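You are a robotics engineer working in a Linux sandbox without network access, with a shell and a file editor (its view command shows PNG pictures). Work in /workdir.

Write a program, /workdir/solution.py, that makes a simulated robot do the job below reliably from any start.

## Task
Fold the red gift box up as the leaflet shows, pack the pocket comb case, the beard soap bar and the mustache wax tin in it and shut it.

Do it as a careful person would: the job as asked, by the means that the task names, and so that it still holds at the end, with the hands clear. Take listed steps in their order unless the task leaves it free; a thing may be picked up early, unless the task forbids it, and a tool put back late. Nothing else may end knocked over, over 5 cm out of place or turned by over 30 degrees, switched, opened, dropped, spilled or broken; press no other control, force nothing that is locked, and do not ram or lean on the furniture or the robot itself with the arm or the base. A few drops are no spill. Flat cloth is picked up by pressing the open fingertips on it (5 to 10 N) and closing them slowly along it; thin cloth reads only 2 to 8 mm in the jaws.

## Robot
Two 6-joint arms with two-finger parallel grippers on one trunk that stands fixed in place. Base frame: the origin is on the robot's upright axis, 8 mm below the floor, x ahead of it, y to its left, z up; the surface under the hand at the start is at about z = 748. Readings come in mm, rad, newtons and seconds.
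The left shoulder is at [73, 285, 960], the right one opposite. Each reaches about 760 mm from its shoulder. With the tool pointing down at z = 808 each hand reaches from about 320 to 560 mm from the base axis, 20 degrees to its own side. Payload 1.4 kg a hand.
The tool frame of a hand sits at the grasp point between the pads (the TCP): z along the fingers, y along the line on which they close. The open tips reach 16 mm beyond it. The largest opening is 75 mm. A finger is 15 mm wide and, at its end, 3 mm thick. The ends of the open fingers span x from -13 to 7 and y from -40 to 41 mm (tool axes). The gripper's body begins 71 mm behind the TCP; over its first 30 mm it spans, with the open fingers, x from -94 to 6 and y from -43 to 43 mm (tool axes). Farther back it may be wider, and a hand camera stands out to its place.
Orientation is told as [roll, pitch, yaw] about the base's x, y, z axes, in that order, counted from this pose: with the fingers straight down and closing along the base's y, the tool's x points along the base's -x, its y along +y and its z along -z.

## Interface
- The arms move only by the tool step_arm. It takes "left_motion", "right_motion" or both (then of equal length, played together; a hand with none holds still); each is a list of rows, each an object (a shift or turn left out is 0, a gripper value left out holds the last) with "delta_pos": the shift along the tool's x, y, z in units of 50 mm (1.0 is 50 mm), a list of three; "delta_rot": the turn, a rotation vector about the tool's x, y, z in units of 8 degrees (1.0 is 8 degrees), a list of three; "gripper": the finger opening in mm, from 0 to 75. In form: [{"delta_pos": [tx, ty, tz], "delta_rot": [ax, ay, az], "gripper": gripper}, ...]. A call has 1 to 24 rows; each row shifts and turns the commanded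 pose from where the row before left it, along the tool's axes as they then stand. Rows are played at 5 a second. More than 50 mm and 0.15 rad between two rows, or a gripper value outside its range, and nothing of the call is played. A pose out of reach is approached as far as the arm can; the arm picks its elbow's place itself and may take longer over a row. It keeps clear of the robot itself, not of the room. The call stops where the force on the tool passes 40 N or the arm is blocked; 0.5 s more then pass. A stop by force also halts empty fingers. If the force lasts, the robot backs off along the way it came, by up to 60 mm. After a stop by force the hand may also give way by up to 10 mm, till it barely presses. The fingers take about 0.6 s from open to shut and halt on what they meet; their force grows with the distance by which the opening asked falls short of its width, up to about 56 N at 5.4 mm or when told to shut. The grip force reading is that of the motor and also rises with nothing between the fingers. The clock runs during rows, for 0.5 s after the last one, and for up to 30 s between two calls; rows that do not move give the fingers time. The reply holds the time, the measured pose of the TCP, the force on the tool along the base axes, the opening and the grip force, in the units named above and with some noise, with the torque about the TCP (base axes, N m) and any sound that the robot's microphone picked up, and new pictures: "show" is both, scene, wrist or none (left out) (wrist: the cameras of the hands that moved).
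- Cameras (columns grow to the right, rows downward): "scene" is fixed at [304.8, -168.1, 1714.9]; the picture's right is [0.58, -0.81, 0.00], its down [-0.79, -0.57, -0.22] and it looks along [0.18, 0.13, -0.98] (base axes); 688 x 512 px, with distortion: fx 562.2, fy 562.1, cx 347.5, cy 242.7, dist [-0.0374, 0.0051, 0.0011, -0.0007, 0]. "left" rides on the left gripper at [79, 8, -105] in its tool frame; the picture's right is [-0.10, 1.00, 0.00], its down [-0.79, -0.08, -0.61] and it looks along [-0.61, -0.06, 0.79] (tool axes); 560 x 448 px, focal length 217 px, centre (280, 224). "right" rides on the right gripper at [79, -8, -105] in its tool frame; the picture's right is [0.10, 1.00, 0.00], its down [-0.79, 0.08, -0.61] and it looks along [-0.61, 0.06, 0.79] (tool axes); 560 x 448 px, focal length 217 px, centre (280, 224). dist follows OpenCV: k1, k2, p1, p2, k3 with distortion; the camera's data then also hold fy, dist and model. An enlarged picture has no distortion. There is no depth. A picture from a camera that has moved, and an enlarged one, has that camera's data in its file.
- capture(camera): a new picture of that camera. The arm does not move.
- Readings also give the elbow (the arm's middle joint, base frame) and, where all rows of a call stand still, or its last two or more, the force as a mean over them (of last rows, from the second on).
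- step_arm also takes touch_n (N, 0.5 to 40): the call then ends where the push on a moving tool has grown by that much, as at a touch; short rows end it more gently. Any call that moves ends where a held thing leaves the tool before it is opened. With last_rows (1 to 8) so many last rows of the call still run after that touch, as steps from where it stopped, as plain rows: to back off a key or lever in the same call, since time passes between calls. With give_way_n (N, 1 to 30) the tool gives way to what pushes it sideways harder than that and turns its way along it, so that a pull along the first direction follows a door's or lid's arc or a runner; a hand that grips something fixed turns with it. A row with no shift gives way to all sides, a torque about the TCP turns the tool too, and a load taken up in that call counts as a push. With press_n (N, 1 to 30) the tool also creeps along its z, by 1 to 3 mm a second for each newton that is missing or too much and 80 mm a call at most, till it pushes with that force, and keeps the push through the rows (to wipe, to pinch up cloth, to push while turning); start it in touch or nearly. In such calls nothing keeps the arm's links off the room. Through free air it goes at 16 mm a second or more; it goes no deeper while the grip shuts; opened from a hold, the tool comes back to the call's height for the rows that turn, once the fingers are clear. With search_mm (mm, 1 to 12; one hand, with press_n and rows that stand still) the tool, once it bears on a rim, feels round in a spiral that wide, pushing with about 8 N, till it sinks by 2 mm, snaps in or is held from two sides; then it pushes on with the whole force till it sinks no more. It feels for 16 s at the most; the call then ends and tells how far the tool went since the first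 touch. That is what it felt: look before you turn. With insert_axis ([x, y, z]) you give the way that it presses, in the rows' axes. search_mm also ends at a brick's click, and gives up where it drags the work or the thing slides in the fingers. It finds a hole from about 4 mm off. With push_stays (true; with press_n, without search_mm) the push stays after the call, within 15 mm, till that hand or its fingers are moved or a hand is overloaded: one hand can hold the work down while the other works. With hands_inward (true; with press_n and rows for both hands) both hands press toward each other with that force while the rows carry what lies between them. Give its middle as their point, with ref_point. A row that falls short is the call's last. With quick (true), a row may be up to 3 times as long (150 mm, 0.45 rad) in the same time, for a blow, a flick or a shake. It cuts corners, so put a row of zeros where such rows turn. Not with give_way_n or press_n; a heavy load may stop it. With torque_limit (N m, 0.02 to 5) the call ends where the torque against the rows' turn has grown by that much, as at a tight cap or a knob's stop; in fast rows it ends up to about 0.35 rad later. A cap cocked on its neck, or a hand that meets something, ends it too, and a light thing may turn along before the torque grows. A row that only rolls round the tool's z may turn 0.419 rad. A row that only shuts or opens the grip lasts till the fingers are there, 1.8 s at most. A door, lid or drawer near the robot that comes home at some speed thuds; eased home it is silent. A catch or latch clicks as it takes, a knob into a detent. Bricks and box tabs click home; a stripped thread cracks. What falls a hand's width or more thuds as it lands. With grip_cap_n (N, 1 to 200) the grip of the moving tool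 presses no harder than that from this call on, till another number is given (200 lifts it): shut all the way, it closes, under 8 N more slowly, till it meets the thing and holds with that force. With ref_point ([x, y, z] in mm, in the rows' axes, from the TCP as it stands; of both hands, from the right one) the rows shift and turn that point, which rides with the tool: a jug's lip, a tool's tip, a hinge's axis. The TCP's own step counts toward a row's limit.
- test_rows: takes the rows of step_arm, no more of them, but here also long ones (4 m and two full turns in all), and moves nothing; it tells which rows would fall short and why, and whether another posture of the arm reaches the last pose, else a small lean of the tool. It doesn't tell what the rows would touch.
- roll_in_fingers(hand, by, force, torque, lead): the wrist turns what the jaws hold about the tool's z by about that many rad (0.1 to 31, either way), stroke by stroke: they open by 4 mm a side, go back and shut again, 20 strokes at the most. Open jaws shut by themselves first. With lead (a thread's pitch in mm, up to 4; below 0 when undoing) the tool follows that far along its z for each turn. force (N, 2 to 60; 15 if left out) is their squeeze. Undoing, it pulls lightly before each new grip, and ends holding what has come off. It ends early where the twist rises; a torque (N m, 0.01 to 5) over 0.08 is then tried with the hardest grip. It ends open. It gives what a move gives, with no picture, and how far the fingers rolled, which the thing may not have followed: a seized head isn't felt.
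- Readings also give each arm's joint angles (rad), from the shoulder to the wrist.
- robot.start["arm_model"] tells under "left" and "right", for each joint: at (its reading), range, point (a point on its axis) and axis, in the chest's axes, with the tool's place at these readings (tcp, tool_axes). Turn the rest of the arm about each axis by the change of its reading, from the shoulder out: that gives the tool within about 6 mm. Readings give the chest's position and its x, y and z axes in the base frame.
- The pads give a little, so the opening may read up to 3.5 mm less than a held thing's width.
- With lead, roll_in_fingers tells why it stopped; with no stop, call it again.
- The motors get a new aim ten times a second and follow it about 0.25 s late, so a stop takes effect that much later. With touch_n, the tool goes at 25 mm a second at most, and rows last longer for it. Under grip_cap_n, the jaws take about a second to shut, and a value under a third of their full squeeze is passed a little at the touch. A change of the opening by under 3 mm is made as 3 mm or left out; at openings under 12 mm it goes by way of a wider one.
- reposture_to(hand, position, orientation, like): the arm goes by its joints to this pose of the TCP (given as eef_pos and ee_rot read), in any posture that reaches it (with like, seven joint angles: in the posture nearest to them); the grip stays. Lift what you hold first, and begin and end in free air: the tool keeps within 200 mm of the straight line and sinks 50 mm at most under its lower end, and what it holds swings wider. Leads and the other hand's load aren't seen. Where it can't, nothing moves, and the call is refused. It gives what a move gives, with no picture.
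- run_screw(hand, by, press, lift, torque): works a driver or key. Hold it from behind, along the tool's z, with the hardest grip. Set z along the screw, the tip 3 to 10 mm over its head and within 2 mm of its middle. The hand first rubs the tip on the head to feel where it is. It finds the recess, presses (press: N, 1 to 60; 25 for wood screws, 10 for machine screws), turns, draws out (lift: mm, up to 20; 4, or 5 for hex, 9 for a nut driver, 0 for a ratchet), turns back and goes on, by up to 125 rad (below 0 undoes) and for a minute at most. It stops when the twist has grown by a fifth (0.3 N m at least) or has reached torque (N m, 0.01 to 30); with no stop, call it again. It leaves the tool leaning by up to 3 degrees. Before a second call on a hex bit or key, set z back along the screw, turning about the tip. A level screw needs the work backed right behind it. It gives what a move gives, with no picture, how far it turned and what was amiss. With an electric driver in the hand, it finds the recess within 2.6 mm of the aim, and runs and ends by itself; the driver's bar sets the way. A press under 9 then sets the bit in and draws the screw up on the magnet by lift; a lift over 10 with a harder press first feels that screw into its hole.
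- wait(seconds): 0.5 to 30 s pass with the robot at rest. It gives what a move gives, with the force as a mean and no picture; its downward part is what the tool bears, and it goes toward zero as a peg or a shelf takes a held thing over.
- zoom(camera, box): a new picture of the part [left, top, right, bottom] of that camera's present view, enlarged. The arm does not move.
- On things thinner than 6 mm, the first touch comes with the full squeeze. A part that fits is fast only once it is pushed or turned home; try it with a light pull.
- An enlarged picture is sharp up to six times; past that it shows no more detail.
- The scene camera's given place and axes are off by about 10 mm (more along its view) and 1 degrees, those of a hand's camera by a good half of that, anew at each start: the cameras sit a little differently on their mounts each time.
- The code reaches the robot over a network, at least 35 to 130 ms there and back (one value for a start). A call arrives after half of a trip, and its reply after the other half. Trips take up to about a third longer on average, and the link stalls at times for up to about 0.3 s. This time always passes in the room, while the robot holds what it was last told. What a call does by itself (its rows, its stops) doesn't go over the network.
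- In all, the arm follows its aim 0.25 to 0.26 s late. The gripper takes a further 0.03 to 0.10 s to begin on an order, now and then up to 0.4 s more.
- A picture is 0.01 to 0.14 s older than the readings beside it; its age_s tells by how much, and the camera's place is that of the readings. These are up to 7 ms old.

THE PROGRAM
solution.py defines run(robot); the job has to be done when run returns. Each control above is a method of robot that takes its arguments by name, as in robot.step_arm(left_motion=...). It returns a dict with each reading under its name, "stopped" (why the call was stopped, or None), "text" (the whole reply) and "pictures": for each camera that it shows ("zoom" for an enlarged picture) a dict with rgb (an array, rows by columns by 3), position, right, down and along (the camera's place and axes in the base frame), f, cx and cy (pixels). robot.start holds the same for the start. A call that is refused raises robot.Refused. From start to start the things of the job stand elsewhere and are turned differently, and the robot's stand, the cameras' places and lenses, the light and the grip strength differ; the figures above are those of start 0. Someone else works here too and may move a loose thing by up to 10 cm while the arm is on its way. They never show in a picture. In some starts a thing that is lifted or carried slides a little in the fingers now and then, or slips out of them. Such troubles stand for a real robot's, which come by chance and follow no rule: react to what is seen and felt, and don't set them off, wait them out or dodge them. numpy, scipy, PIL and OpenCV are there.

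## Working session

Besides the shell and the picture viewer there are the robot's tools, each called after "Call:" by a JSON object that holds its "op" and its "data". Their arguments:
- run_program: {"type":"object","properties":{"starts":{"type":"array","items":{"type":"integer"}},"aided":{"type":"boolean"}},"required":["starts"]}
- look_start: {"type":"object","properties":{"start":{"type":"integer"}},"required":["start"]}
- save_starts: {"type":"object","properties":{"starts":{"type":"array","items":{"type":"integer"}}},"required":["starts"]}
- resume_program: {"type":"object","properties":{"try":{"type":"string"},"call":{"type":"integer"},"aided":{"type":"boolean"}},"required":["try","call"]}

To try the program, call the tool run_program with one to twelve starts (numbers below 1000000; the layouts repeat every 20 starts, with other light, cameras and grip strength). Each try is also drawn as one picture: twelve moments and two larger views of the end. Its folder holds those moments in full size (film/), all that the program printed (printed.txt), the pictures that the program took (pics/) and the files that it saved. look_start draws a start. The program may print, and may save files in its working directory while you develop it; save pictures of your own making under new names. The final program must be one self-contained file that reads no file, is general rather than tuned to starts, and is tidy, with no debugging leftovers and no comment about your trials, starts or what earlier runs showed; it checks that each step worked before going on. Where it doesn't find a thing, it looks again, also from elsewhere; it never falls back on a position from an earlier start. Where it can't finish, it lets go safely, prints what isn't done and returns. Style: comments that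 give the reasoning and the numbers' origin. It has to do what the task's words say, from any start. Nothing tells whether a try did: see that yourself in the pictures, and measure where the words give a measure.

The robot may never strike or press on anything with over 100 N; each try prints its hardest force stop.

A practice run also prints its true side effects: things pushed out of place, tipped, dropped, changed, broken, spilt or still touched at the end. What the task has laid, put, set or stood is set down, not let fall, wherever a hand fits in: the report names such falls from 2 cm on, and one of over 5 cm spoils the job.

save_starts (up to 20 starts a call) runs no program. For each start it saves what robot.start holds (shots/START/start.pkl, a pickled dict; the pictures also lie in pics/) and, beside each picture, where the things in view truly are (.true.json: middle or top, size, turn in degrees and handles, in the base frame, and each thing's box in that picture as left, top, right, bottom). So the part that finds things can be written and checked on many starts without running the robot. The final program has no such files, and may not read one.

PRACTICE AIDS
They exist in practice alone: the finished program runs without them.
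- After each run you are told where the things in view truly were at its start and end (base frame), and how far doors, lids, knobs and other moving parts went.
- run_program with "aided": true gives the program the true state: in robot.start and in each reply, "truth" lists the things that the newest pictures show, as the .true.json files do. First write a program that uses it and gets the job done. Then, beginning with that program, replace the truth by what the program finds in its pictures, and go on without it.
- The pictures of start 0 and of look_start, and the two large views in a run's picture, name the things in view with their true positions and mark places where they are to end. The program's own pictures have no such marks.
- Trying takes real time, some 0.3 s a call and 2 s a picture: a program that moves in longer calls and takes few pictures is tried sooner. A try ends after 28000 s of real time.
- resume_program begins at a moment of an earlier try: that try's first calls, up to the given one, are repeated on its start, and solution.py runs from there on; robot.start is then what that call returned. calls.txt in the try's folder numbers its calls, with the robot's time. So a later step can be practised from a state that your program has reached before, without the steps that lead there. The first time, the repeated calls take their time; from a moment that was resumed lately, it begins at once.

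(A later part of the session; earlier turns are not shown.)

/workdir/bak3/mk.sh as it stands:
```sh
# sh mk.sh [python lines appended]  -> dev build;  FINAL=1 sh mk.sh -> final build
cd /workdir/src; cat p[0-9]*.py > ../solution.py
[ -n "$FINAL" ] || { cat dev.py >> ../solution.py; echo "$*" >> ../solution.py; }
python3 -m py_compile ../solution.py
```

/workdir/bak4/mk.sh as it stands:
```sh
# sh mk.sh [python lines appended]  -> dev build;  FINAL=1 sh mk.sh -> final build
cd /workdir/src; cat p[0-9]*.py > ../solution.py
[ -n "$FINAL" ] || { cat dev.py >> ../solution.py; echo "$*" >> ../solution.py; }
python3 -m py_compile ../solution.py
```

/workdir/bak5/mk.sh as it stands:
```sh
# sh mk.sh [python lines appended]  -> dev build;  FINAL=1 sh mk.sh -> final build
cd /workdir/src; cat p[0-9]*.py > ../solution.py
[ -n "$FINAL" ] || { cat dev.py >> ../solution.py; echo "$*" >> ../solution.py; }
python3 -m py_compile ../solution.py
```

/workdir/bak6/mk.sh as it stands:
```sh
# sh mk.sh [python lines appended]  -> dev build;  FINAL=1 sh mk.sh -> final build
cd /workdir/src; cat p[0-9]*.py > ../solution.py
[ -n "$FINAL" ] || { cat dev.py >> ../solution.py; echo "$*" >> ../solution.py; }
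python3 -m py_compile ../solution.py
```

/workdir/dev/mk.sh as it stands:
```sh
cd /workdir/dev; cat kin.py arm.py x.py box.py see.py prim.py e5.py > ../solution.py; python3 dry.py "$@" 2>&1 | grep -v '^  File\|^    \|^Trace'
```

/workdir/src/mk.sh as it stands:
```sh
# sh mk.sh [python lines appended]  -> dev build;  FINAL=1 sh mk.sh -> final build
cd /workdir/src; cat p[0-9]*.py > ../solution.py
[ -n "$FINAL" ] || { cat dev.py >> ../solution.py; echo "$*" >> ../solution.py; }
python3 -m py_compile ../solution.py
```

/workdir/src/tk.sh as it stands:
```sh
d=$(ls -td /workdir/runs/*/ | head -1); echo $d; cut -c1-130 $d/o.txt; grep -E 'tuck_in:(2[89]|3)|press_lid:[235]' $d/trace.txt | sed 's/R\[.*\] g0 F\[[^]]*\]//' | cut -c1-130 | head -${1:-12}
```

View /workdir/v/a.png

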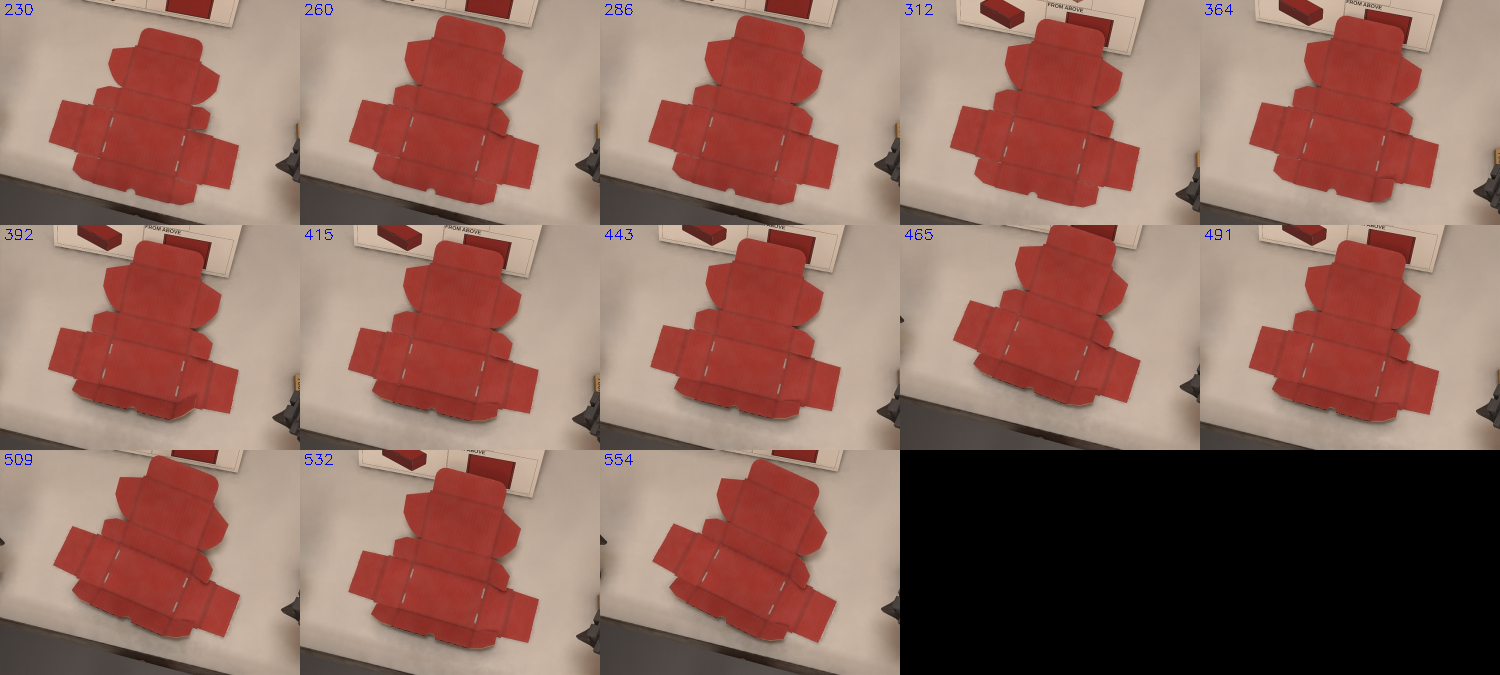

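View /workdir/v/b.png

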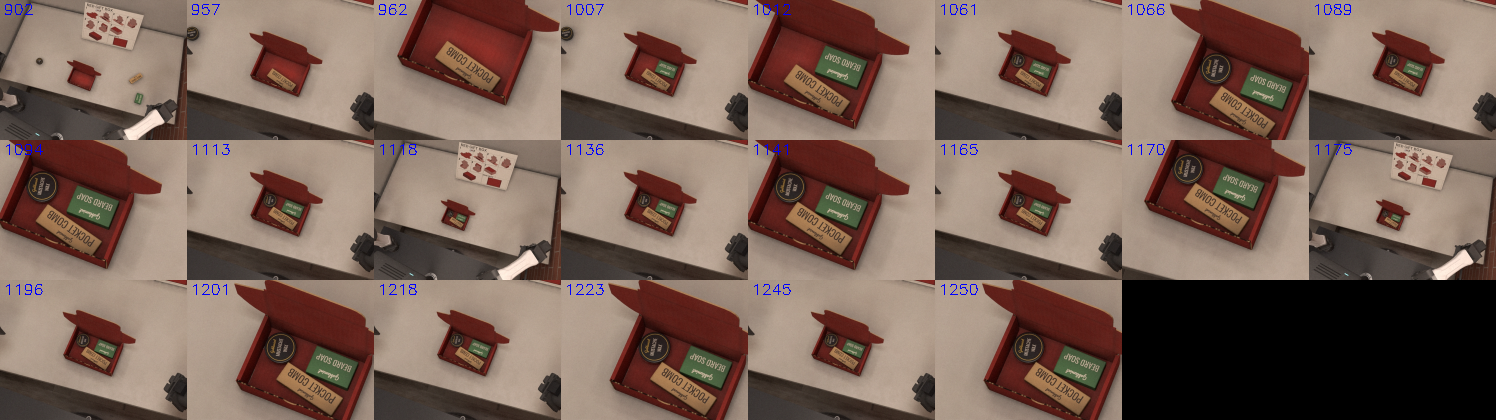

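```bash
cd /workdir/src; python3 - <<'E'
import glob,cv2,numpy as np
d='/workdir/runs/162_start216/pics/'
ims=[]
for n in (1007,1061,1089,1113,1136,1165,1196,1218,1245):
    i=cv2.imread(d+f'{n}_zoom.png'); h,w=i.shape[:2]; i=i[int(h*.3):int(h*.7),int(w*.35):int(w*.72)]
    i=cv2.resize(i,(300,240),interpolation=cv2.INTER_CUBIC); i=np.uint8(255*(i/255)**.6); cv2.putText(i,str(n),(3,16),0,.6,(255,0,0),2); ims.append(i)
ims.append(ims[0]*0)
d='/workdir/runs/162_start212/pics/'
import os
for n0 in (260,286,443,465,554):
    fs=[n for n in range(n0+1,n0+4) if os.path.exists(d+f'{n}_zoom.png')]
    n=fs[-1]; i=cv2.imread(d+f'{n}_zoom.png'); h,w=i.shape[:2]; i=i[h//8:-h//8,w//8:-w//8]
    i=cv2.resize(i,(300,240),interpolation=cv2.INTER_AREA); i=np.uint8(255*(i/255)**.8); cv2.putText(i,str(n),(3,16),0,.6,(255,0,0),2); ims.append(i)
cv2.imwrite('/workdir/v/a.png',np.vstack([np.hstack(ims[i:i+5]) for i in (0,5,10)]))
E
grep -n -A8 '^THINGS' p*.py | cut -c1-170; cat p5_bench.py | sed -n 1,140p
```

```text
p3_box.py:136:THINGS = {
p3_box.py-137-    'comb case': Thing('right', 'tan', (105, 34, 16), False, (10, 0, 20, 30, 40),
p3_box.py-138-                       aim((14, -19, 2), rx(10), spot=(0, -17, 0)).pose),
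p3_box.py-139-    'soap bar': Thing('right', 'green', (72, 46, 19), False, (10, 0, 20, 30),
p3_box.py-140-                      aim((34, 5, 2), rx(18), spot=(0, -23, 0)).pose),
p3_box.py-141-    'wax tin': Thing('left', 'black', (51, 51, 18), True, (37,),
p3_box.py-142-                     aim((18, 21, 2), ry(-13) @ rz(270), spot=(0, -25, 0)).pose),
p3_box.py-143-}
p3_box.py-144-
# ---------------------------------------------------------------------------- moving and looking

class Bench(Rig):
    """The robot at its table: motions in the box's frame, and what the cameras tell of the box."""

    # (fingertip, facing) for the calibration: four high views, then the postures used in folding.
    SURVEY = [((150, 0, 150), (270, 8, 0)), ((140, 20, 140), (330, 15)), ((150, -30, 140), (225, 15, 320)),
              ((140, 30, 130), (20, 20, 0)), ((150, 80, 75), (270, 22, 290)), ((110, 60, 75), (270, 60, 352)),
              ((120, 30, 70), (245, 60, 335)), ((90, 20, 65), (300, 45, 330)), ((90, -60, 60), (0, 25, 350)),
              ((90, 30, 60), (0, 45, 330)), ((170, 0, 60), (0, 42)), ((120, 30, 60), (0, 32, 300)),
              ((120, 20, 60), (270, 36, 290)), ((190, 10, 60), (270, 8, 320))]
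    # From here a hand camera sees the whole box past the fingers, and the scene camera sees it too.
    LOOKOUT = aim((265, -70, 175), facing(345, 50), jaws=0)
    INWARD = aim((50, 110, 1010), facing(345))      # high above the trunk, from the base's origin

    def __init__(self, robot):
        super().__init__(robot)
        self.cameras = robot.start['pictures']
        self.scene = self.cameras['scene']
        self.scene_fix = np.eye(4)      # corrects the given pose of the scene camera
        self.box = level(385, 0, 740, -90)      # nominal, until the blank has been found
        self.folds = {crease(side, name): 0. for side in HANDS for name in PANELS if name != 'base'}
        self.locked = set()             # the creases that cannot move any more
        self.leaflet = self.table = None
        self.folding = False            # from then on the box stays square before the robot
        self.lid_home = False           # whether the lid was felt to go all the way down
        self.way_out = {}               # of the hand that holds the box

    def world(self, hand, target, frame=None):
        frame = (self.box if frame is None else frame) @ MIRROR[hand]
        return Aim(frame @ target.pose @ SWAP_FINGERS[hand], frame[:3, :3] @ target.force, target.jaws)

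    def own(self, hand, T, jaws=None):
        """A pose of the fingertips in the base frame, as an aim of that hand."""
        return Aim(inv(self.box @ MIRROR[hand]) @ T @ SWAP_FINGERS[hand], np.zeros(3), jaws)

    def here(self, hand):
        arm = self.arms[hand]
        return self.own(hand, arm.tip(arm.goal.q))

    def stray(self, hand):
        """How far the fingertips have stopped from their goal, in that hand's half of the box frame."""
        return self.arms[hand].error() @ (self.box @ MIRROR[hand])[:3, :3]

    def go(self, hand, *aims, other=(), step=25, turn=.12, exact=False, **options):
        """Move along straight lines, at step mm and turn rad a row; the other hand may move too.
        exact is for motions that end in free air, where the hand can be made to arrive."""
        plans = {hand: aims, OTHER[hand]: other} if other else {hand: aims}
        before = {h: self.arms[h].q for h in plans}
        self.play({h: self.arms[h].line([self.world(h, a) for a in plans[h]], step, turn) for h in plans}, **options)
        if exact:
            free = [h for h in plans if not self.arms[h].goal.force.any()]
            for h in free:
                self.arms[h].learn(before[h])
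            self.settle(free)

    def swing(self, targets, frame=None, **options):
        self.play({hand: self.arms[hand].arc(self.world(hand, target, frame).pose, target.jaws)
                   for hand, target in targets.items()}, **options)

    @staticmethod
    def gate(target):
        """Beside the box and above the things, where the hand has room to turn."""
        u, v, z = target.pose[:3, 3]
        return beside(target, max(225 - u, 15), min(0, 20 - v / 2), max(105 - z, 10))

    def enter(self, hand, target):
        self.swing({hand: self.gate(target)})
        self.go(hand, beside(target))

    def leave(self, hand):
        here = self.here(hand)
        path = [here] + self.way_out.pop(hand, [])
        self.go(hand, *path, self.gate(path[-1]))

    def withdraw(self):
        """Both hands to the lookouts.  The holder goes last, or a bent flap would fling the box away."""
        nominal = level(385, 0, self.box[2, 3], -90)
        for hand in sorted(HANDS, key=lambda h: h in self.way_out):
            u, _, z = self.here(hand).pose[:3, 3]
            if self.folding and (u < 220 or z < 100):
                self.leave(hand)
            elif z < 70:
                self.go(hand, beside(self.here(hand), z=75 - z))
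        self.swing(dict.fromkeys(HANDS, self.LOOKOUT), nominal, grip_cap_n=200)

    def park(self):
        """Both hands high up beside their shoulders, out of the scene camera's view of the table."""
        self.swing(dict.fromkeys(HANDS, aim((470, 0, 0), facing(270), jaws=0)), level(215, 0, 985, -90))

    def scene_view(self, point=None, radius=None):
        """An enlarged picture by the scene camera round a point, or of all that it sees.
        The camera may stand beside the robot; the arm on that side then swings inward for the picture."""
        height, width = self.scene['rgb'].shape[:2]
        window, camera = [0, 0, width, height], self.scene_fix @ camera_pose(self.scene)
        grid = np.array([(x, y, 0) for x in np.linspace(-1, 1, 7) for y in np.linspace(-1, 1, 7)])
        spots = (450, 0, self.box[2, 3]) + grid * (200, 400, 0)
        if point is not None:
            window, spots = self.window(self.scene, camera, point, radius), point + grid * radius / 2
        arm = self.arms['left' if camera[1, 3] > 0 else 'right']
        inward = self.world(arm.hand, self.INWARD, level(0, 0, 0, -90)).pose
        path = [arm.goal]
        if arm.hides(arm.q, camera, spots) > arm.hides(arm.solve(inward), camera, spots) + .15:
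            path += arm.arc(inward, None)
            self.play({arm.hand: path})
        picture = self.call('zoom', camera='scene', box=window)['pictures']['zoom']
        if path[1:]:
            self.play({arm.hand: path[::-1]})
        return View(picture, self.scene_fix @ camera_pose(picture))

    def hand_view(self, hand, point, radius):
        arm = self.arms[hand]
        window = self.window(self.cameras[hand], arm.tip() @ arm.mount, point, radius)
        picture = self.call('zoom', camera=hand, box=window)['pictures']['zoom']
        fix = arm.tip() @ arm.mount @ inv(arm.reading @ TIP @ arm.nominal_mount)
        return View(picture, fix @ camera_pose(picture))

    def scout(self, hand, aside, ahead, camera):
        """All that a hand camera sees from high above the table, with the camera at that azimuth."""
        self.swing({hand: aim((aside, ahead, 245), facing(camera), jaws=75)}, level(290, 0, self.box[2, 3], -90))
        return self.hand_view(hand, self.box[:3, 3], np.inf)

    @staticmethod
    def window(picture, T, point, radius):
        size = np.array(picture['rgb'].shape[1::-1])
        x, y, z = apply(inv(T), point)
        z = max(z, 1)
        half = size * min(.5, picture['f'] * radius / z / size[1])
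        centre = np.clip(picture['f'] * np.array([x, y]) / z + (picture['cx'], picture['cy']), half, size - half)
        return [int(n) for n in (*(centre - half), *(centre + half))]

    def find_blank(self):
        """Locate the flat blank.  It lies level, which corrects the scene camera's tilt as well."""
        for _ in range(3):
            guess = spot_blank(self.scene_view(), self.box[2, 3])
            if guess is not None:
                view = self.scene_view(apply(guess, (0, 60, 0)), 265)
                camera = view.T
                if locate_camera(view, guess) is not None:
                    return camera @ inv(view.T) @ guess
```

View /workdir/v/a.png

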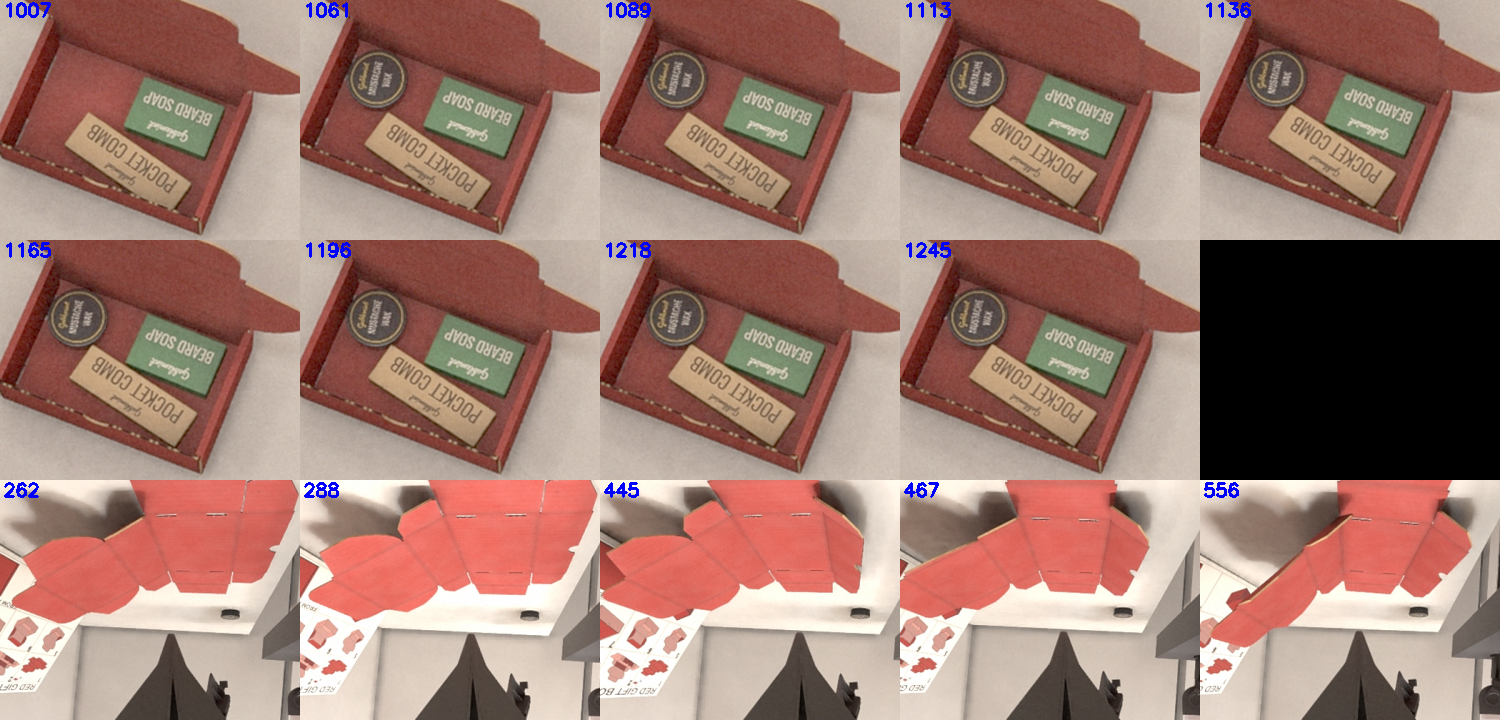

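```bash
cd /workdir/src; sh mk.sh "UNTIL='stand_long_walls'; Dev.SLOW=('stand_back:15',)"
```

```text
(no output)
```

Call:
{"op": "run_program", "data": {"starts": [212,216], "aided": true}}

```text
start 212: the program ran to its end; ended at 747 s after 483 calls; force stops 1, the hardest at 40 N; side effects: none; picture: runs/163_start212/film.png
truly, at the start (base frame, mm): red gift box middle [315.0, -67.0, 743.0], turned -98.0 degrees; pocket comb case middle [261.0, -258.0, 752.0], turned -108.0 degrees; red gift box inside top [319.0, -68.0, 744.0], turned -98.0 degrees; beard soap bar middle [401.0, -245.0, 751.0], turned 18.0 degrees; mustache wax tin middle [325.0, 319.0, 751.0], turned -61.0 degrees; red gift box left wall top middle [335.0, 80.0, 743.0], turned to 0.0 degrees (shut 90.0, open 0.0); red gift box right inner wall middle [290.0, -245.0, 743.0], turned to -0.0 degrees (shut 90.0, open 0.0); red gift box left outer wall middle [331.0, 49.0, 743.0], turned to -0.0 degrees (shut 90.0, open 0.0); red gift box right wall top middle [294.0, -214.0, 743.0], turned to -0.0 degrees (shut 90.0, open 0.0); red gift box left inner wall middle [340.0, 111.0, 743.0], turned to 0.0 degrees (shut 90.0, open 0.0); red gift box right outer wall middle [299.0, -183.0, 743.0], turned to -0.0 degrees (shut 90.0, open 0.0); red gift box left front ear middle [247.0, 54.0, 743.0], turned to -0.0 degrees (shut 90.0, open 0.0); red gift box left back ear middle [413.0, 31.0, 743.0], turned to 0.0 degrees (shut 90.0, open 0.0); red gift box right back ear middle [382.0, -188.0, 743.0], turned to 0.0 degrees (shut 90.0, open 0.0); red gift box right front ear middle [217.0, -165.0, 743.0], turned to -0.0 degrees (shut 90.0, open 0.0); red gift box front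 wall middle [231.0, -55.0, 743.0], turned to 0.0 degrees (shut 90.0, open 0.0)
truly, at the end (base frame, mm): red gift box middle [379.0, 4.0, 743.0], turned -90.0 degrees; pocket comb case middle [270.0, -375.0, 750.0], turned -108.0 degrees; red gift box inside top [383.0, 4.0, 744.0], turned -90.0 degrees; beard soap bar middle [394.0, -343.0, 751.0], turned 20.0 degrees; mustache wax tin middle [401.0, 367.0, 751.0], turned -60.0 degrees; red gift box right inner wall middle [379.0, -176.0, 744.0], turned to 1.2 degrees (shut 90.0, open 0.0); red gift box left inner wall middle [379.0, 184.0, 743.0], turned to 0.3 degrees (shut 90.0, open 0.0); red gift box right front ear middle [303.0, -106.0, 762.0], turned to 13.1 degrees (shut 90.0, open 0.0); red gift box right wall top middle [379.0, -145.0, 743.0], turned to 1.3 degrees (shut 90.0, open 0.0); red gift box left front ear middle [300.0, 114.0, 758.0], turned to 0.1 degrees (shut 90.0, open 0.0); red gift box right lid wing middle [454.0, -98.0, 856.0], turned to 1.3 degrees (shut 90.0, open 0.0); red gift box left wall top middle [379.0, 153.0, 743.0], turned to 0.0 degrees (shut 90.0, open 0.0); red gift box left lid wing middle [454.0, 106.0, 856.0], turned to 0.0 degrees (shut 90.0, open 0.0); red gift box right outer wall middle [379.0, -114.0, 743.0], turned to 0.2 degrees (shut 90.0, open 0.0); red gift box left outer wall middle [379.0, 121.0, 743.0], turned to -0.0 degrees (shut 90.0, open 0.0); red gift box right back ear middle [441.0, -107.0, 769.0], turned to -3.6 degrees (shut 90.0, open 0.0)
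truly, parts that move: red gift box left wall top turns from 90 (shut) to 0 (open) degrees: 0 at the start, -0.3 to 0.6 on the way, 0 at the end; red gift box right inner wall turns from 90 (shut) to 0 (open) degrees: -0 at the start, -0 to 1.2 on the way, 1.2 at the end; red gift box left outer wall turns from 90 (shut) to 0 (open) degrees: -0 at the start, -0.6 to 2.3 on the way, -0 at the end; red gift box right wall top turns from 90 (shut) to 0 (open) degrees: -0 at the start, -0.1 to 3.7 on the way, 1.3 at the end; red gift box left inner wall turns from 90 (shut) to 0 (open) degrees: 0 at the start, 0 to 0.6 on the way, 0.3 at the end; red gift box right outer wall turns from 90 (shut) to 0 (open) degrees: -0 at the start, -9 to 0.2 on the way, 0.2 at the end; red gift box left front ear turns from 90 (shut) to 0 (open) degrees: -0 at the start, -0 to 0.1 on the way, 0.1 at the end; red gift box left back ear turns from 90 (shut) to 0 (open) degrees: 0 at the start, -10.7 to 0.4 on the way, -2.6 at the end

start 216: the program ran to its end; ended at 659 s after 450 calls; force stops 0; side effects: none; picture: runs/163_start216/film.png
truly, at the start (base frame, mm): red gift box middle [409.0, -161.0, 740.0], turned -93.0 degrees; pocket comb case middle [537.0, -378.0, 747.0], turned -38.0 degrees; red gift box inside top [413.0, -161.0, 741.0], turned -93.0 degrees; beard soap bar middle [374.0, -323.0, 751.0], turned -62.0 degrees; mustache wax tin middle [380.0, 244.0, 748.0], turned -89.0 degrees; red gift box right front ear middle [320.0, -266.0, 740.0], turned to -0.0 degrees (shut 90.0, open 0.0); red gift box right wall top middle [401.0, -309.0, 740.0], turned to 0.0 degrees (shut 90.0, open 0.0); red gift box right outer wall middle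 [403.0, -278.0, 740.0], turned to -0.0 degrees (shut 90.0, open 0.0); red gift box right inner wall middle [399.0, -340.0, 740.0], turned to 0.0 degrees (shut 90.0, open 0.0); red gift box left front ear middle [332.0, -46.0, 740.0], turned to -0.0 degrees (shut 90.0, open 0.0); red gift box left inner wall middle [419.0, 19.0, 740.0], turned to 0.0 degrees (shut 90.0, open 0.0); red gift box front wall middle [325.0, -156.0, 740.0], turned to 0.0 degrees (shut 90.0, open 0.0); red gift box left wall top middle [417.0, -12.0, 740.0], turned to 0.0 degrees (shut 90.0, open 0.0); red gift box right back ear middle [486.0, -275.0, 740.0], turned to -0.0 degrees (shut 90.0, open 0.0); red gift box left outer wall middle [416.0, -43.0, 740.0], turned to -0.0 degrees (shut 90.0, open 0.0); red gift box back wall middle [494.0, -165.0, 740.0], turned to -0.0 degrees (shut 90.0, open 0.0)
truly, at the end (base frame, mm): red gift box middle [391.0, 2.0, 740.0], turned -91.0 degrees; pocket comb case middle [537.0, -378.0, 747.0], turned -38.0 degrees; red gift box inside top [395.0, 2.0, 741.0], turned -91.0 degrees; mustache wax tin middle [418.0, 364.0, 748.0], turned -58.0 degrees; red gift box right inner wall middle [390.0, -177.0, 742.0], turned to 1.2 degrees (shut 90.0, open 0.0); red gift box left inner wall middle [393.0, 182.0, 740.0], turned to 0.3 degrees (shut 90.0, open 0.0); red gift box right front ear middle [315.0, -107.0, 760.0], turned to 12.7 degrees (shut 90.0, open 0.0); red gift box right wall top middle [390.0, -147.0, 740.0], turned to 1.2 degrees (shut 90.0, open 0.0); red gift box left front ear middle [314.0, 113.0, 756.0], turned to 0.0 degrees (shut 90.0, open 0.0); red gift box left wall top middle [393.0, 151.0, 740.0], turned to -0.2 degrees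 (shut 90.0, open 0.0); red gift box right lid wing middle [469.0, -100.0, 852.0], turned to 1.3 degrees (shut 90.0, open 0.0); red gift box left lid wing middle [472.0, 103.0, 852.0], turned to 0.0 degrees (shut 90.0, open 0.0); red gift box right outer wall middle [390.0, -115.0, 740.0], turned to 0.0 degrees (shut 90.0, open 0.0); red gift box left outer wall middle [392.0, 120.0, 740.0], turned to 0.0 degrees (shut 90.0, open 0.0); red gift box right back ear middle [453.0, -109.0, 767.0], turned to -2.0 degrees (shut 90.0, open 0.0); red gift box left back ear middle [454.0, 112.0, 767.0], turned to -0.8 degrees (shut 90.0, open 0.0)
truly, parts that move: red gift box right front ear turns from 90 (shut) to 0 (open) degrees: -0 at the start, -0 to 66.2 on the way, 12.7 at the end; red gift box right wall top turns from 90 (shut) to 0 (open) degrees: 0 at the start, -0.1 to 3.4 on the way, 1.2 at the end; red gift box right outer wall turns from 90 (shut) to 0 (open) degrees: -0 at the start, -8.3 to -0 on the way, 0 at the end; red gift box right inner wall turns from 90 (shut) to 0 (open) degrees: 0 at the start, 0 to 1.2 on the way, 1.2 at the end; red gift box left front ear turns from 90 (shut) to 0 (open) degrees: -0 at the start, -0 to -0 on the way, 0 at the end; red gift box left inner wall turns from 90 (shut) to 0 (open) degrees: 0 at the start, 0 to 0.4 on the way, 0.3 at the end; red gift box front wall turns from 90 (shut) to 0 (open) degrees: 0 at the start, 0 to 66.9 on the way, 34.8 at the end; red gift box left wall top turns from 90 (shut) to 0 (open) degrees: 0 at the start, -0.3 to 0.4 on the way, -0.2 at the end
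```

```bash
cd /workdir/src; cp ../bak9/solution_161.py ../solution.py; for s in 212 216; do echo == $s; sed -n '1p;/-- clear_table/,$p' ../runs/163_start$s/o.txt | cut -c1-120; tac ../runs/163_start$s/trace.txt | sed '/-- lift_front/q' | tac | grep -E 'stand_back|bear_down' | cut -c1-150; done
```

```text
== 212
cal 40 box [323.4 -70.8 740.6] -99 gauge [ 8.6 -3.9 -1.4] leaflet [656.2  64.5 -88.6]
-- clear_table 111
122 drag mv[10  3 -1]
180 pop_ear r b Rbe=38
208 raise_wall r b b=30 Rbe=40
228 flatten_ear r b Rbe=14
-- lift_back_wall 228
247 drag mv[ 5 -6  0]
  !! 277 stroke:3 stopped in row 11 (left hand): the force on the tool passed its limit at 40 N (the readings are from a
fold the right front_ear: stopped in row 11 (left hand): the force on the tool passed its limit at 40 N (the readings ar
284 pop_ear r f Rfe=24
312 raise_wall r f f=1 Rfe=18
339 pop_ear r f Rfe=38
370 raise_wall r f f=36 Rfe=39
395 flatten_ear r f Rfe=14
-- lift_front_wall 395
422 drag mv[1 4 0]
FAILED 479 Failure('slow') ['stand_long_walls:2104', 'bend:2046', 'until:2035', 'try_once:2023', 'attempt:2043', 'g:2285
real 829 s
403 bear_down:1 L[179.   -1.    5.5] g70 F[ 1 -1  9] 
404 bear_down:4 L[180.8  -1.5   4.6] g70 F[ 0 -1 15] 
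412 bear_down:1 R[178.4  -1.8   5.5] g70 F[ 1 -2  8] 
413 bear_down:4 R[179.4  -2.6   4.3] g70 F[ 0 -2 16] 
430 bear_down:1 L[179.3   0.4   5.7] g70 F[ 1 -1  4] 
431 bear_down:4 L[182.8  -3.1   3.1] g70 F[ 0 -1 25] 
433 stand_back:13 R[184.6 102.2  47.8] g0 F[ 0 -2  1] 
434 stand_back:14 R[ 71.  114.3  20.8] g0 F[ 1  3 -2]  Li=0.5 Lo=2.3 Lt=0.6 Rw=0.9
437 stand_back:15 R[ 69.9 105.2  24.6] g0 F[0 0 0]  b=36 Lt=-0.2 Rbe=24
440 stand_back:15 R[ 70.  101.9  23.9] g0 F[0 0 0]  Rbe=29
443 stand_back:15 R[70.1 98.4 24.7] g0 F[0 0 0]  b=40
446 stand_back:15 R[70.6 94.3 28.1] g0 F[0 0 0]  b=47 Lo=1.8 Rbe=26
449 stand_back:15 R[70.3 88.9 33.3] g0 F[0 0 0]  b=56 Rbe=23
452 stand_back:15 R[70.9 81.  35.9] g0 F[0 0 0]  b=67 Rbe=21
455 stand_back:15 R[71.5 74.3 37.8] g0 F[0 0 0]  b=77 Lo=1.3
458 stand_back:15 R[71.7 65.3 37.4] g0 F[0 0 0]  b=89
461 stand_back:15 R[71.3 58.2 39.7] g0 F[0 0 0]  b=98 Ro=-1.6
464 stand_back:15 R[72.  50.4 42.1] g0 F[0 0 0]  b=109 Lo=0.6 Lt=0.6 l=-0.5 Ro=-6 Rt=1.6
467 stand_back:15 R[72.7 45.  42.5] g0 F[0 0 0]  b=115 Ro=-9 Rt=3.7
470 stand_back:15 R[71.4 32.6 39.1] g0 F[0 0 0]  b=131 Lt=-0.3 l=0.2 Rbe=2.8 Ro=-1.5 Rt=1.4
473 stand_back:15 R[71.  24.4 35.4] g0 F[0 0 0]  b=138 Lbe=-0.6 Lo=-0.0 Rbe=-0.2 Ro=-0.0
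476 stand_back:15 R[71.5 20.1 31.7] g0 F[0 0 0]  b=143 Lbe=-4.8 Rbe=-4.5
479 stand_back:15 R[71.8 18.9 27.4] g0 F[0 0 0]  b=147 Lbe=-11 Rbe=-11
FAILED 479 Failure('slow') ['stand_long_walls:2104', 'bend:2046', 'until:2035', 'try_once:2023', 'attempt:2043', 'g:2285', 'stand_back:1408', 'go:2246
== 216
cal 40 box [ 407.3 -160.9  741.8] -93 gauge [-1.6 -0.3  2.8] leaflet [733.3 -80.5 -86.5]
-- clear_table 113
128 drag mv[16  7  0]
139 drag mv[7 2 0]
171 pop_ear r b Rbe=38
200 raise_wall r b b=39 Rbe=39
222 flatten_ear r b Rbe=14
-- lift_back_wall 222
243 drag mv[ 2 -8  0]
268 drag
322 pop_ear r f Rfe=38
349 raise_wall r f f=38 Rfe=39
367 flatten_ear r f Rfe=14
-- lift_front_wall 367
393 drag mv[0 5 0]
FAILED 446 Failure('slow') ['stand_long_walls:2104', 'bend:2046', 'until:2035', 'try_once:2023', 'attempt:2043', 'g:2285
real 768 s
375 bear_down:1 L[177.8   0.1   4.9] g70 F[ 2 -1  5] 
376 bear_down:4 L[178.9  -0.5   2.9] g70 F[ 0 -1 15] 
383 bear_down:1 R[178.6  -1.2   5.7] g70 F[ 0 -2  4] 
384 bear_down:4 R[180.4  -1.7   4.2] g70 F[ 3 -2 16] 
397 bear_down:1 L[179.4  -2.3   4.9] g70 F[ 2 -1  8] 
398 bear_down:4 L[181.3  -5.3   0.9] g70 F[ 2 -3 25] 
400 stand_back:13 R[184.9 100.   46. ] g0 F[-1 -3  1] 
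401 stand_back:14 R[ 72.1 110.7  19.5] g0 F[ 1  3 -1]  Lo=0.9 Rw=-0.3
404 stand_back:15 R[ 71.8 100.4  22.1] g0 F[0 0 0]  b=43 Lo=-0.0 Rbe=24
407 stand_back:15 R[71.9 97.  22.1] g0 F[0 0 0]  Rbe=28
410 stand_back:15 R[72.2 92.7 25.1] g0 F[0 0 0]  b=50 Rbe=26
413 stand_back:15 R[72.2 87.2 29. ] g0 F[0 0 0]  b=59 Rbe=22
416 stand_back:15 R[72.  81.1 32.6] g0 F[0 0 0]  b=68
419 stand_back:15 R[72.2 74.1 36. ] g0 F[0 0 0]  b=77 Lo=0.7
422 stand_back:15 R[72.2 66.5 37. ] g0 F[0 0 0]  b=87
425 stand_back:15 R[72.4 60.9 37.2] g0 F[0 0 0] box[-1.6 -0.9 -0.2] b=94
428 stand_back:15 R[72.4 55.7 39.5] g0 F[0 0 0] box[-1.5 -1.4 -0.2] b=102 Ro=-2.9
431 stand_back:15 R[72.2 50.3 41.4] g0 F[0 0 0] box[-1.5 -1.4 -0.2] b=108 Lo=1.4 Ro=-5.5 Rt=1.2
434 stand_back:15 R[72.3 45.2 42.8] g0 F[0 0 0] box[-1.6 -1.9 -0.4] b=114 Ro=-8 Rt=3.4
437 stand_back:15 R[71.4 31.4 37.3] g0 F[0 0 0] box[-1.6 -2.2 -0.6] b=130 Lo=-0.0 l=-0.3 Rbe=0.6 Ro=-0.0 Rt=1.3
440 stand_back:15 R[72.1 24.9 34.3] g0 F[0 0 0] box[-1.6 -2.2 -0.6] b=138 Lbe=-0.9 Rbe=-0.4
443 stand_back:15 R[72.2 21.4 28.8] g0 F[0 0 0] box[-1.6 -2.2 -0.6] b=144 Lbe=-4.9 Rbe=-4.6
446 stand_back:15 R[71.7 22.2 24.3] g0 F[0 0 0] box[-1.6 -2.2 -0.6] b=147 Lbe=-10 Rbe=-11
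FAILED 446 Failure('slow') ['stand_long_walls:2104', 'bend:2046', 'until:2035', 'try_once:2023', 'attempt:2043', 'g:2285', 'stand_back:1408', 'go:2246
```

```bash
cd /workdir/runs; n=0; for d in 1[2-5]?_*; do [ -f $d/o.txt ] || continue; c=$(sed -n '/-- lift_front_wall/,/-- stand_long_walls/p' $d/o.txt | grep -cE '^[0-9]+ stand_(back|front)'); [ $c -gt 0 ] && n=$((n+1)); [ $c -gt 2 ] && { echo $d; sed -n '/-- lift_front_wall/,/-- stand_long_walls/p' $d/o.txt | grep -E 'stand_(back|front)' | cut -c1-100; }; done; echo total $n; for d in 15[4-8]_*; do [ -f $d/o.txt ] && grep -q ease_inward $d/o.txt && { echo "== $d $(grep -E 'ease_inward|  in ' $d/o.txt | sed 's/^[0-9]* ease_inward/EASE/; s/  */ /g' | uniq | tail -14 | tr '\n' ';' | cut -c1-420)"; }; done; grep -n -A6 '^def abreast' ../src/p3_box.py; sed -n '/^def seq/,/^def one/p' ../src/dry.py | cut -c1-260 | head -8
```

```text
124_start44
436 stand_back r mv[ -7 -39 -11] b=46 Rbe=22
479 stand_back r mv[ 0 -3  0] b=91 Lbe=-12 Rbe=-3
532 stand_front r mv[0 4 0] f=90 Lfe=-13 Rfe=-4
124_start50
427 stand_back r mv[ -2 -31  -8] b=45 Rbe=22
467 stand_back r b=92 Lbe=-13 Rbe=-4
489 stand_front r f=90 Lfe=-2(-14) Rfe=-3
124_start57
429 stand_back r mv[ -7 -39 -12] b=43 Rbe=22
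472 stand_back r b=92 Lbe=-13 Rbe=-2
518 stand_front r f=91 Lfe=-1(-15) Rfe=-4
total 26
== 157_start173  in wax [-41 19 88]; in soap [ 34 20 -178]; in comb [ 11 -30 172];EASE c; in wax [-42 20 88]; in soap [ 33 19 -178]; in comb [ 10 -22 178]; in soap [ 33 19 -178]; in wax [-42 20 88];
== 158_start177  in wax [-49 28 92];EASE w; in soap [ 32 30 -178]; in comb [ 13 -9 -179]; in wax [-49 28 91];EASE w; in soap [ 32 30 -178]; in comb [ 13 -9 -179]; in soap [ 32 30 -178]; in wax [-49 28 91];
85:def abreast(lean, rock=0, yaw=0):
86-    """Jaws closing along u; the hand rocks toward the robot and then leans outward."""
87-    return rz(yaw) @ ry(lean) @ rx(rock) @ facing(270)
88-
89-
90-def aim(point, R, force=(0, 0, 0), jaws=None, spot=(0, 0, 0)):
91-    """Put a spot of the hand (tool axes, from between the fingertips) on a point."""
def seq(L):
    O=OTHER[L]; S=[('pop_ear back',L,dict(back_ear=33)),('raise_wall back',L,dict(back=42)),('flatten_ear back',L,dict(back_ear=0)),('pop_ear front',L,dict(front_ear=33)),('raise_wall front',L,dict(front=45)),('flatten_ear front',L,dict(front_ear=0)),('stand_b
    for h in L,O: S+=[('fold_back_ear',h,dict(back_ear=93)),('fold_front_ear',h,dict(front_ear=93))]
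    for h in HANDS: S+=[('pop_side',h,dict(top=8,inner=24,back=89,front=89)),('raise_side',h,dict(outer=46,inner=33)),('crease_ridge',h,dict(top=50,inner=30)),('roll_side',h,dict(outer=90,top=90,inner=90))]
    return S+[('pack',n,{}) for n in THINGS]+[('fold_wing',h,dict(wing=92)) for h in HANDS]+[('fold_tuck',L,dict(tuck=77)),('lower_lid',L,dict(lid=50)),('tuck_in',L,dict(lid=74,tuck=101)),('press_lid',L,dict(lid=90,tuck=90))]
def one(i,x,y=0,L='right',yaw=-90):
```

```bash
cd /workdir/runs; grep -E 'ease_inward:' 158_start177/trace.txt 157_start173/trace.txt | cut -c1-140; echo; grep -E 'stand_back:' 124_start44/trace.txt | head -10 | cut -c1-150; for d in 1[2-5]?_*; do [ -f $d/o.txt ] && grep -q 'ease_inward w' $d/o.txt && echo "$d $(grep -E 'ease_inward w|  in wax' $d/o.txt | sed 's/^[0-9]* ease_inward/EASE/; s/  */ /g' | uniq | tr '\n' ';' | cut -c1-200)"; done; sed -n '/^def one/,$p' ../src/dry.py | cut -c1-330; cd ../src; python3 dry.py "[(6,385)]" | cut -c1-700
```

```text
158_start177/trace.txt:60 ease_inward:11 L[51.8  3.  88.4] g0 F[ 2 -2  0]  Lbe=90 Li=84 Lo=90
158_start177/trace.txt:65 ease_inward:12 L[48.7 30.4 25.6] g0 F[ 0  0 -1] 
158_start177/trace.txt:66 ease_inward:13 L[46.   4.3 89.8] g0 F[-2  2  0] 
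158_start177/trace.txt:90 ease_inward:11 L[50.4  3.  89.4] g0 F[ 2 -1  0] 
158_start177/trace.txt:95 ease_inward:12 L[48.4 31.4 25.2] g0 F[0 1 0] 
158_start177/trace.txt:96 ease_inward:13 L[46.5  2.8 89.1] g0 F[-1  1 -1] 
157_start173/trace.txt:67 ease_inward:11 R[ 37.3 -53.3  87.3] g0 F[ 2 -1  0]  Ri=84 Ro=90
157_start173/trace.txt:72 ease_inward:12 R[ 35.8 -27.1  24.4] g0 F[-1  1 -1]  Rbe=90
157_start173/trace.txt:73 ease_inward:13 R[ 34.8 -53.   87.6] g0 F[-2  1  1] 

427 stand_back:13 R[186.2  98.9  44.9] g0 F[ 0 -3  0] 
428 stand_back:14 R[ 73.1 107.6  19.3] g0 F[ 1  2 -1]  Lo=0.8 Rw=-0.5
429 stand_back:15 R[81.9 14.3  6.9] g0 F[1 4 0] box[ -6.1 -33.8 -10.2] b=88 Lo=-0.0 l=0.1 Rbe=20 Ri=1.3 Rt=1.2 Rw=1.1
430 stand_back:17 box[ -8.2 -38.7 -11.6] b=86
431 stand_back:19 R[227.5  41.8 107.2] g0 F[ 1  2 -2] box[ -8.1 -39.3 -11.9] b=47 l=0.8
470 stand_back:13 R[184.8  98.6  44. ] g0 F[ 1 -2  2] 
471 stand_back:14 R[ 70.9 103.8  18.6] g0 F[ 1  2 -1] 
472 stand_back:15 R[70.6 25.1 22.7] g0 F[0 5 8] box[-0.4 -2.6 -1. ] b=145 Lbe=-5.3 Rbe=-5.1 Ri=1.2 Rt=1.1
473 stand_back:17 box[-0.3 -2.9 -0.8] b=153 Lbe=-28 Rbe=-30
474 stand_back:19 R[229.4  43.2 108.5] g0 F[ 1  2 -1] box[-0.3 -2.9 -0.7] b=91 Lbe=-12 Rbe=-3.7
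124_start40  in wax [-47 21 89]; in wax [-48 23 89];EASE w sh0.69; in wax [-36 23 89];
124_start41  in wax [-52 25 90]; in wax [-52 26 90];EASE w; in wax [-35 24 90];
124_start56  in wax [-51 23 94];EASE w err[-0.4 2.4 -0.2] sh0.66; in wax [-51 24 94];EASE w err[-0.4 2.5 -0.3] sh0.65; in wax [-50 24 94];EASE w err[-0.2 2.1 -0.3] sh0.64; in wax [-48 26 94];
147_start154  in wax [-45 13 89]; in wax [-49 28 89];EASE w sh0.71; in wax [-46 29 89];
158_start177  in wax [-49 28 92];EASE w; in wax [-49 28 91];EASE w; in wax [-49 28 91];
def one(i,x,y=0,L='right',yaw=-90):
    s=D(R); s.box=level(x,y,740,yaw); S=seq(L); s.m={}; s.grab=0; s.places={n:level(400,-400 if THINGS[n].hand=='right' else 400,740,-60) for n in THINGS}
    for n,h,d in S[:i]: s.folds.update({crease(h,k):v for k,v in d.items()})
    s.swing(dict.fromkeys(HANDS,s.LOOKOUT),level(385,y,740,-90)); s.m={}; n,h,d=S[i]
    try: getattr(s,n.split()[0])(h,*n.split()[1:]); s.folds.update({crease(h,k):v for k,v in d.items()}); s.withdraw(); e=''
    except Trouble as t: e=str(t)+str([f'{f.name}:{f.line[:50]}' for f in __import__('traceback').extract_tb(t.__traceback__)[1:3]])
    lim=dict(joint=5,gap=22,body=10,low=12,card=6)
    return f'{i} {n} {h[0]} x{x} ahead{-s.m.get("ahead",[0])[0]}{s.m.get("ahead",[0])[-1]} wide{-s.m.get("wide",[0])[0]} body{s.m.get("body",[0])[0]} '+' '.join(f'{k}{v}' for k,v in s.m.items() if v[0]<lim.get(k,-999)).replace('np.int64','')+' '+e
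if __name__=='__main__':
    import multiprocessing as mp
    J=eval(sys.argv[1]) if len(sys.argv)>1 else [(i,330 if i<2 else 385) for i in range(len(seq('right')))]
    with mp.Pool(2) as p: print(*p.starmap(one,J,1),sep='\n')
6 stand_back r x385 ahead205[328 232  49] wide320 body113 joint(1, 'stand_back:19', (4)) 
```

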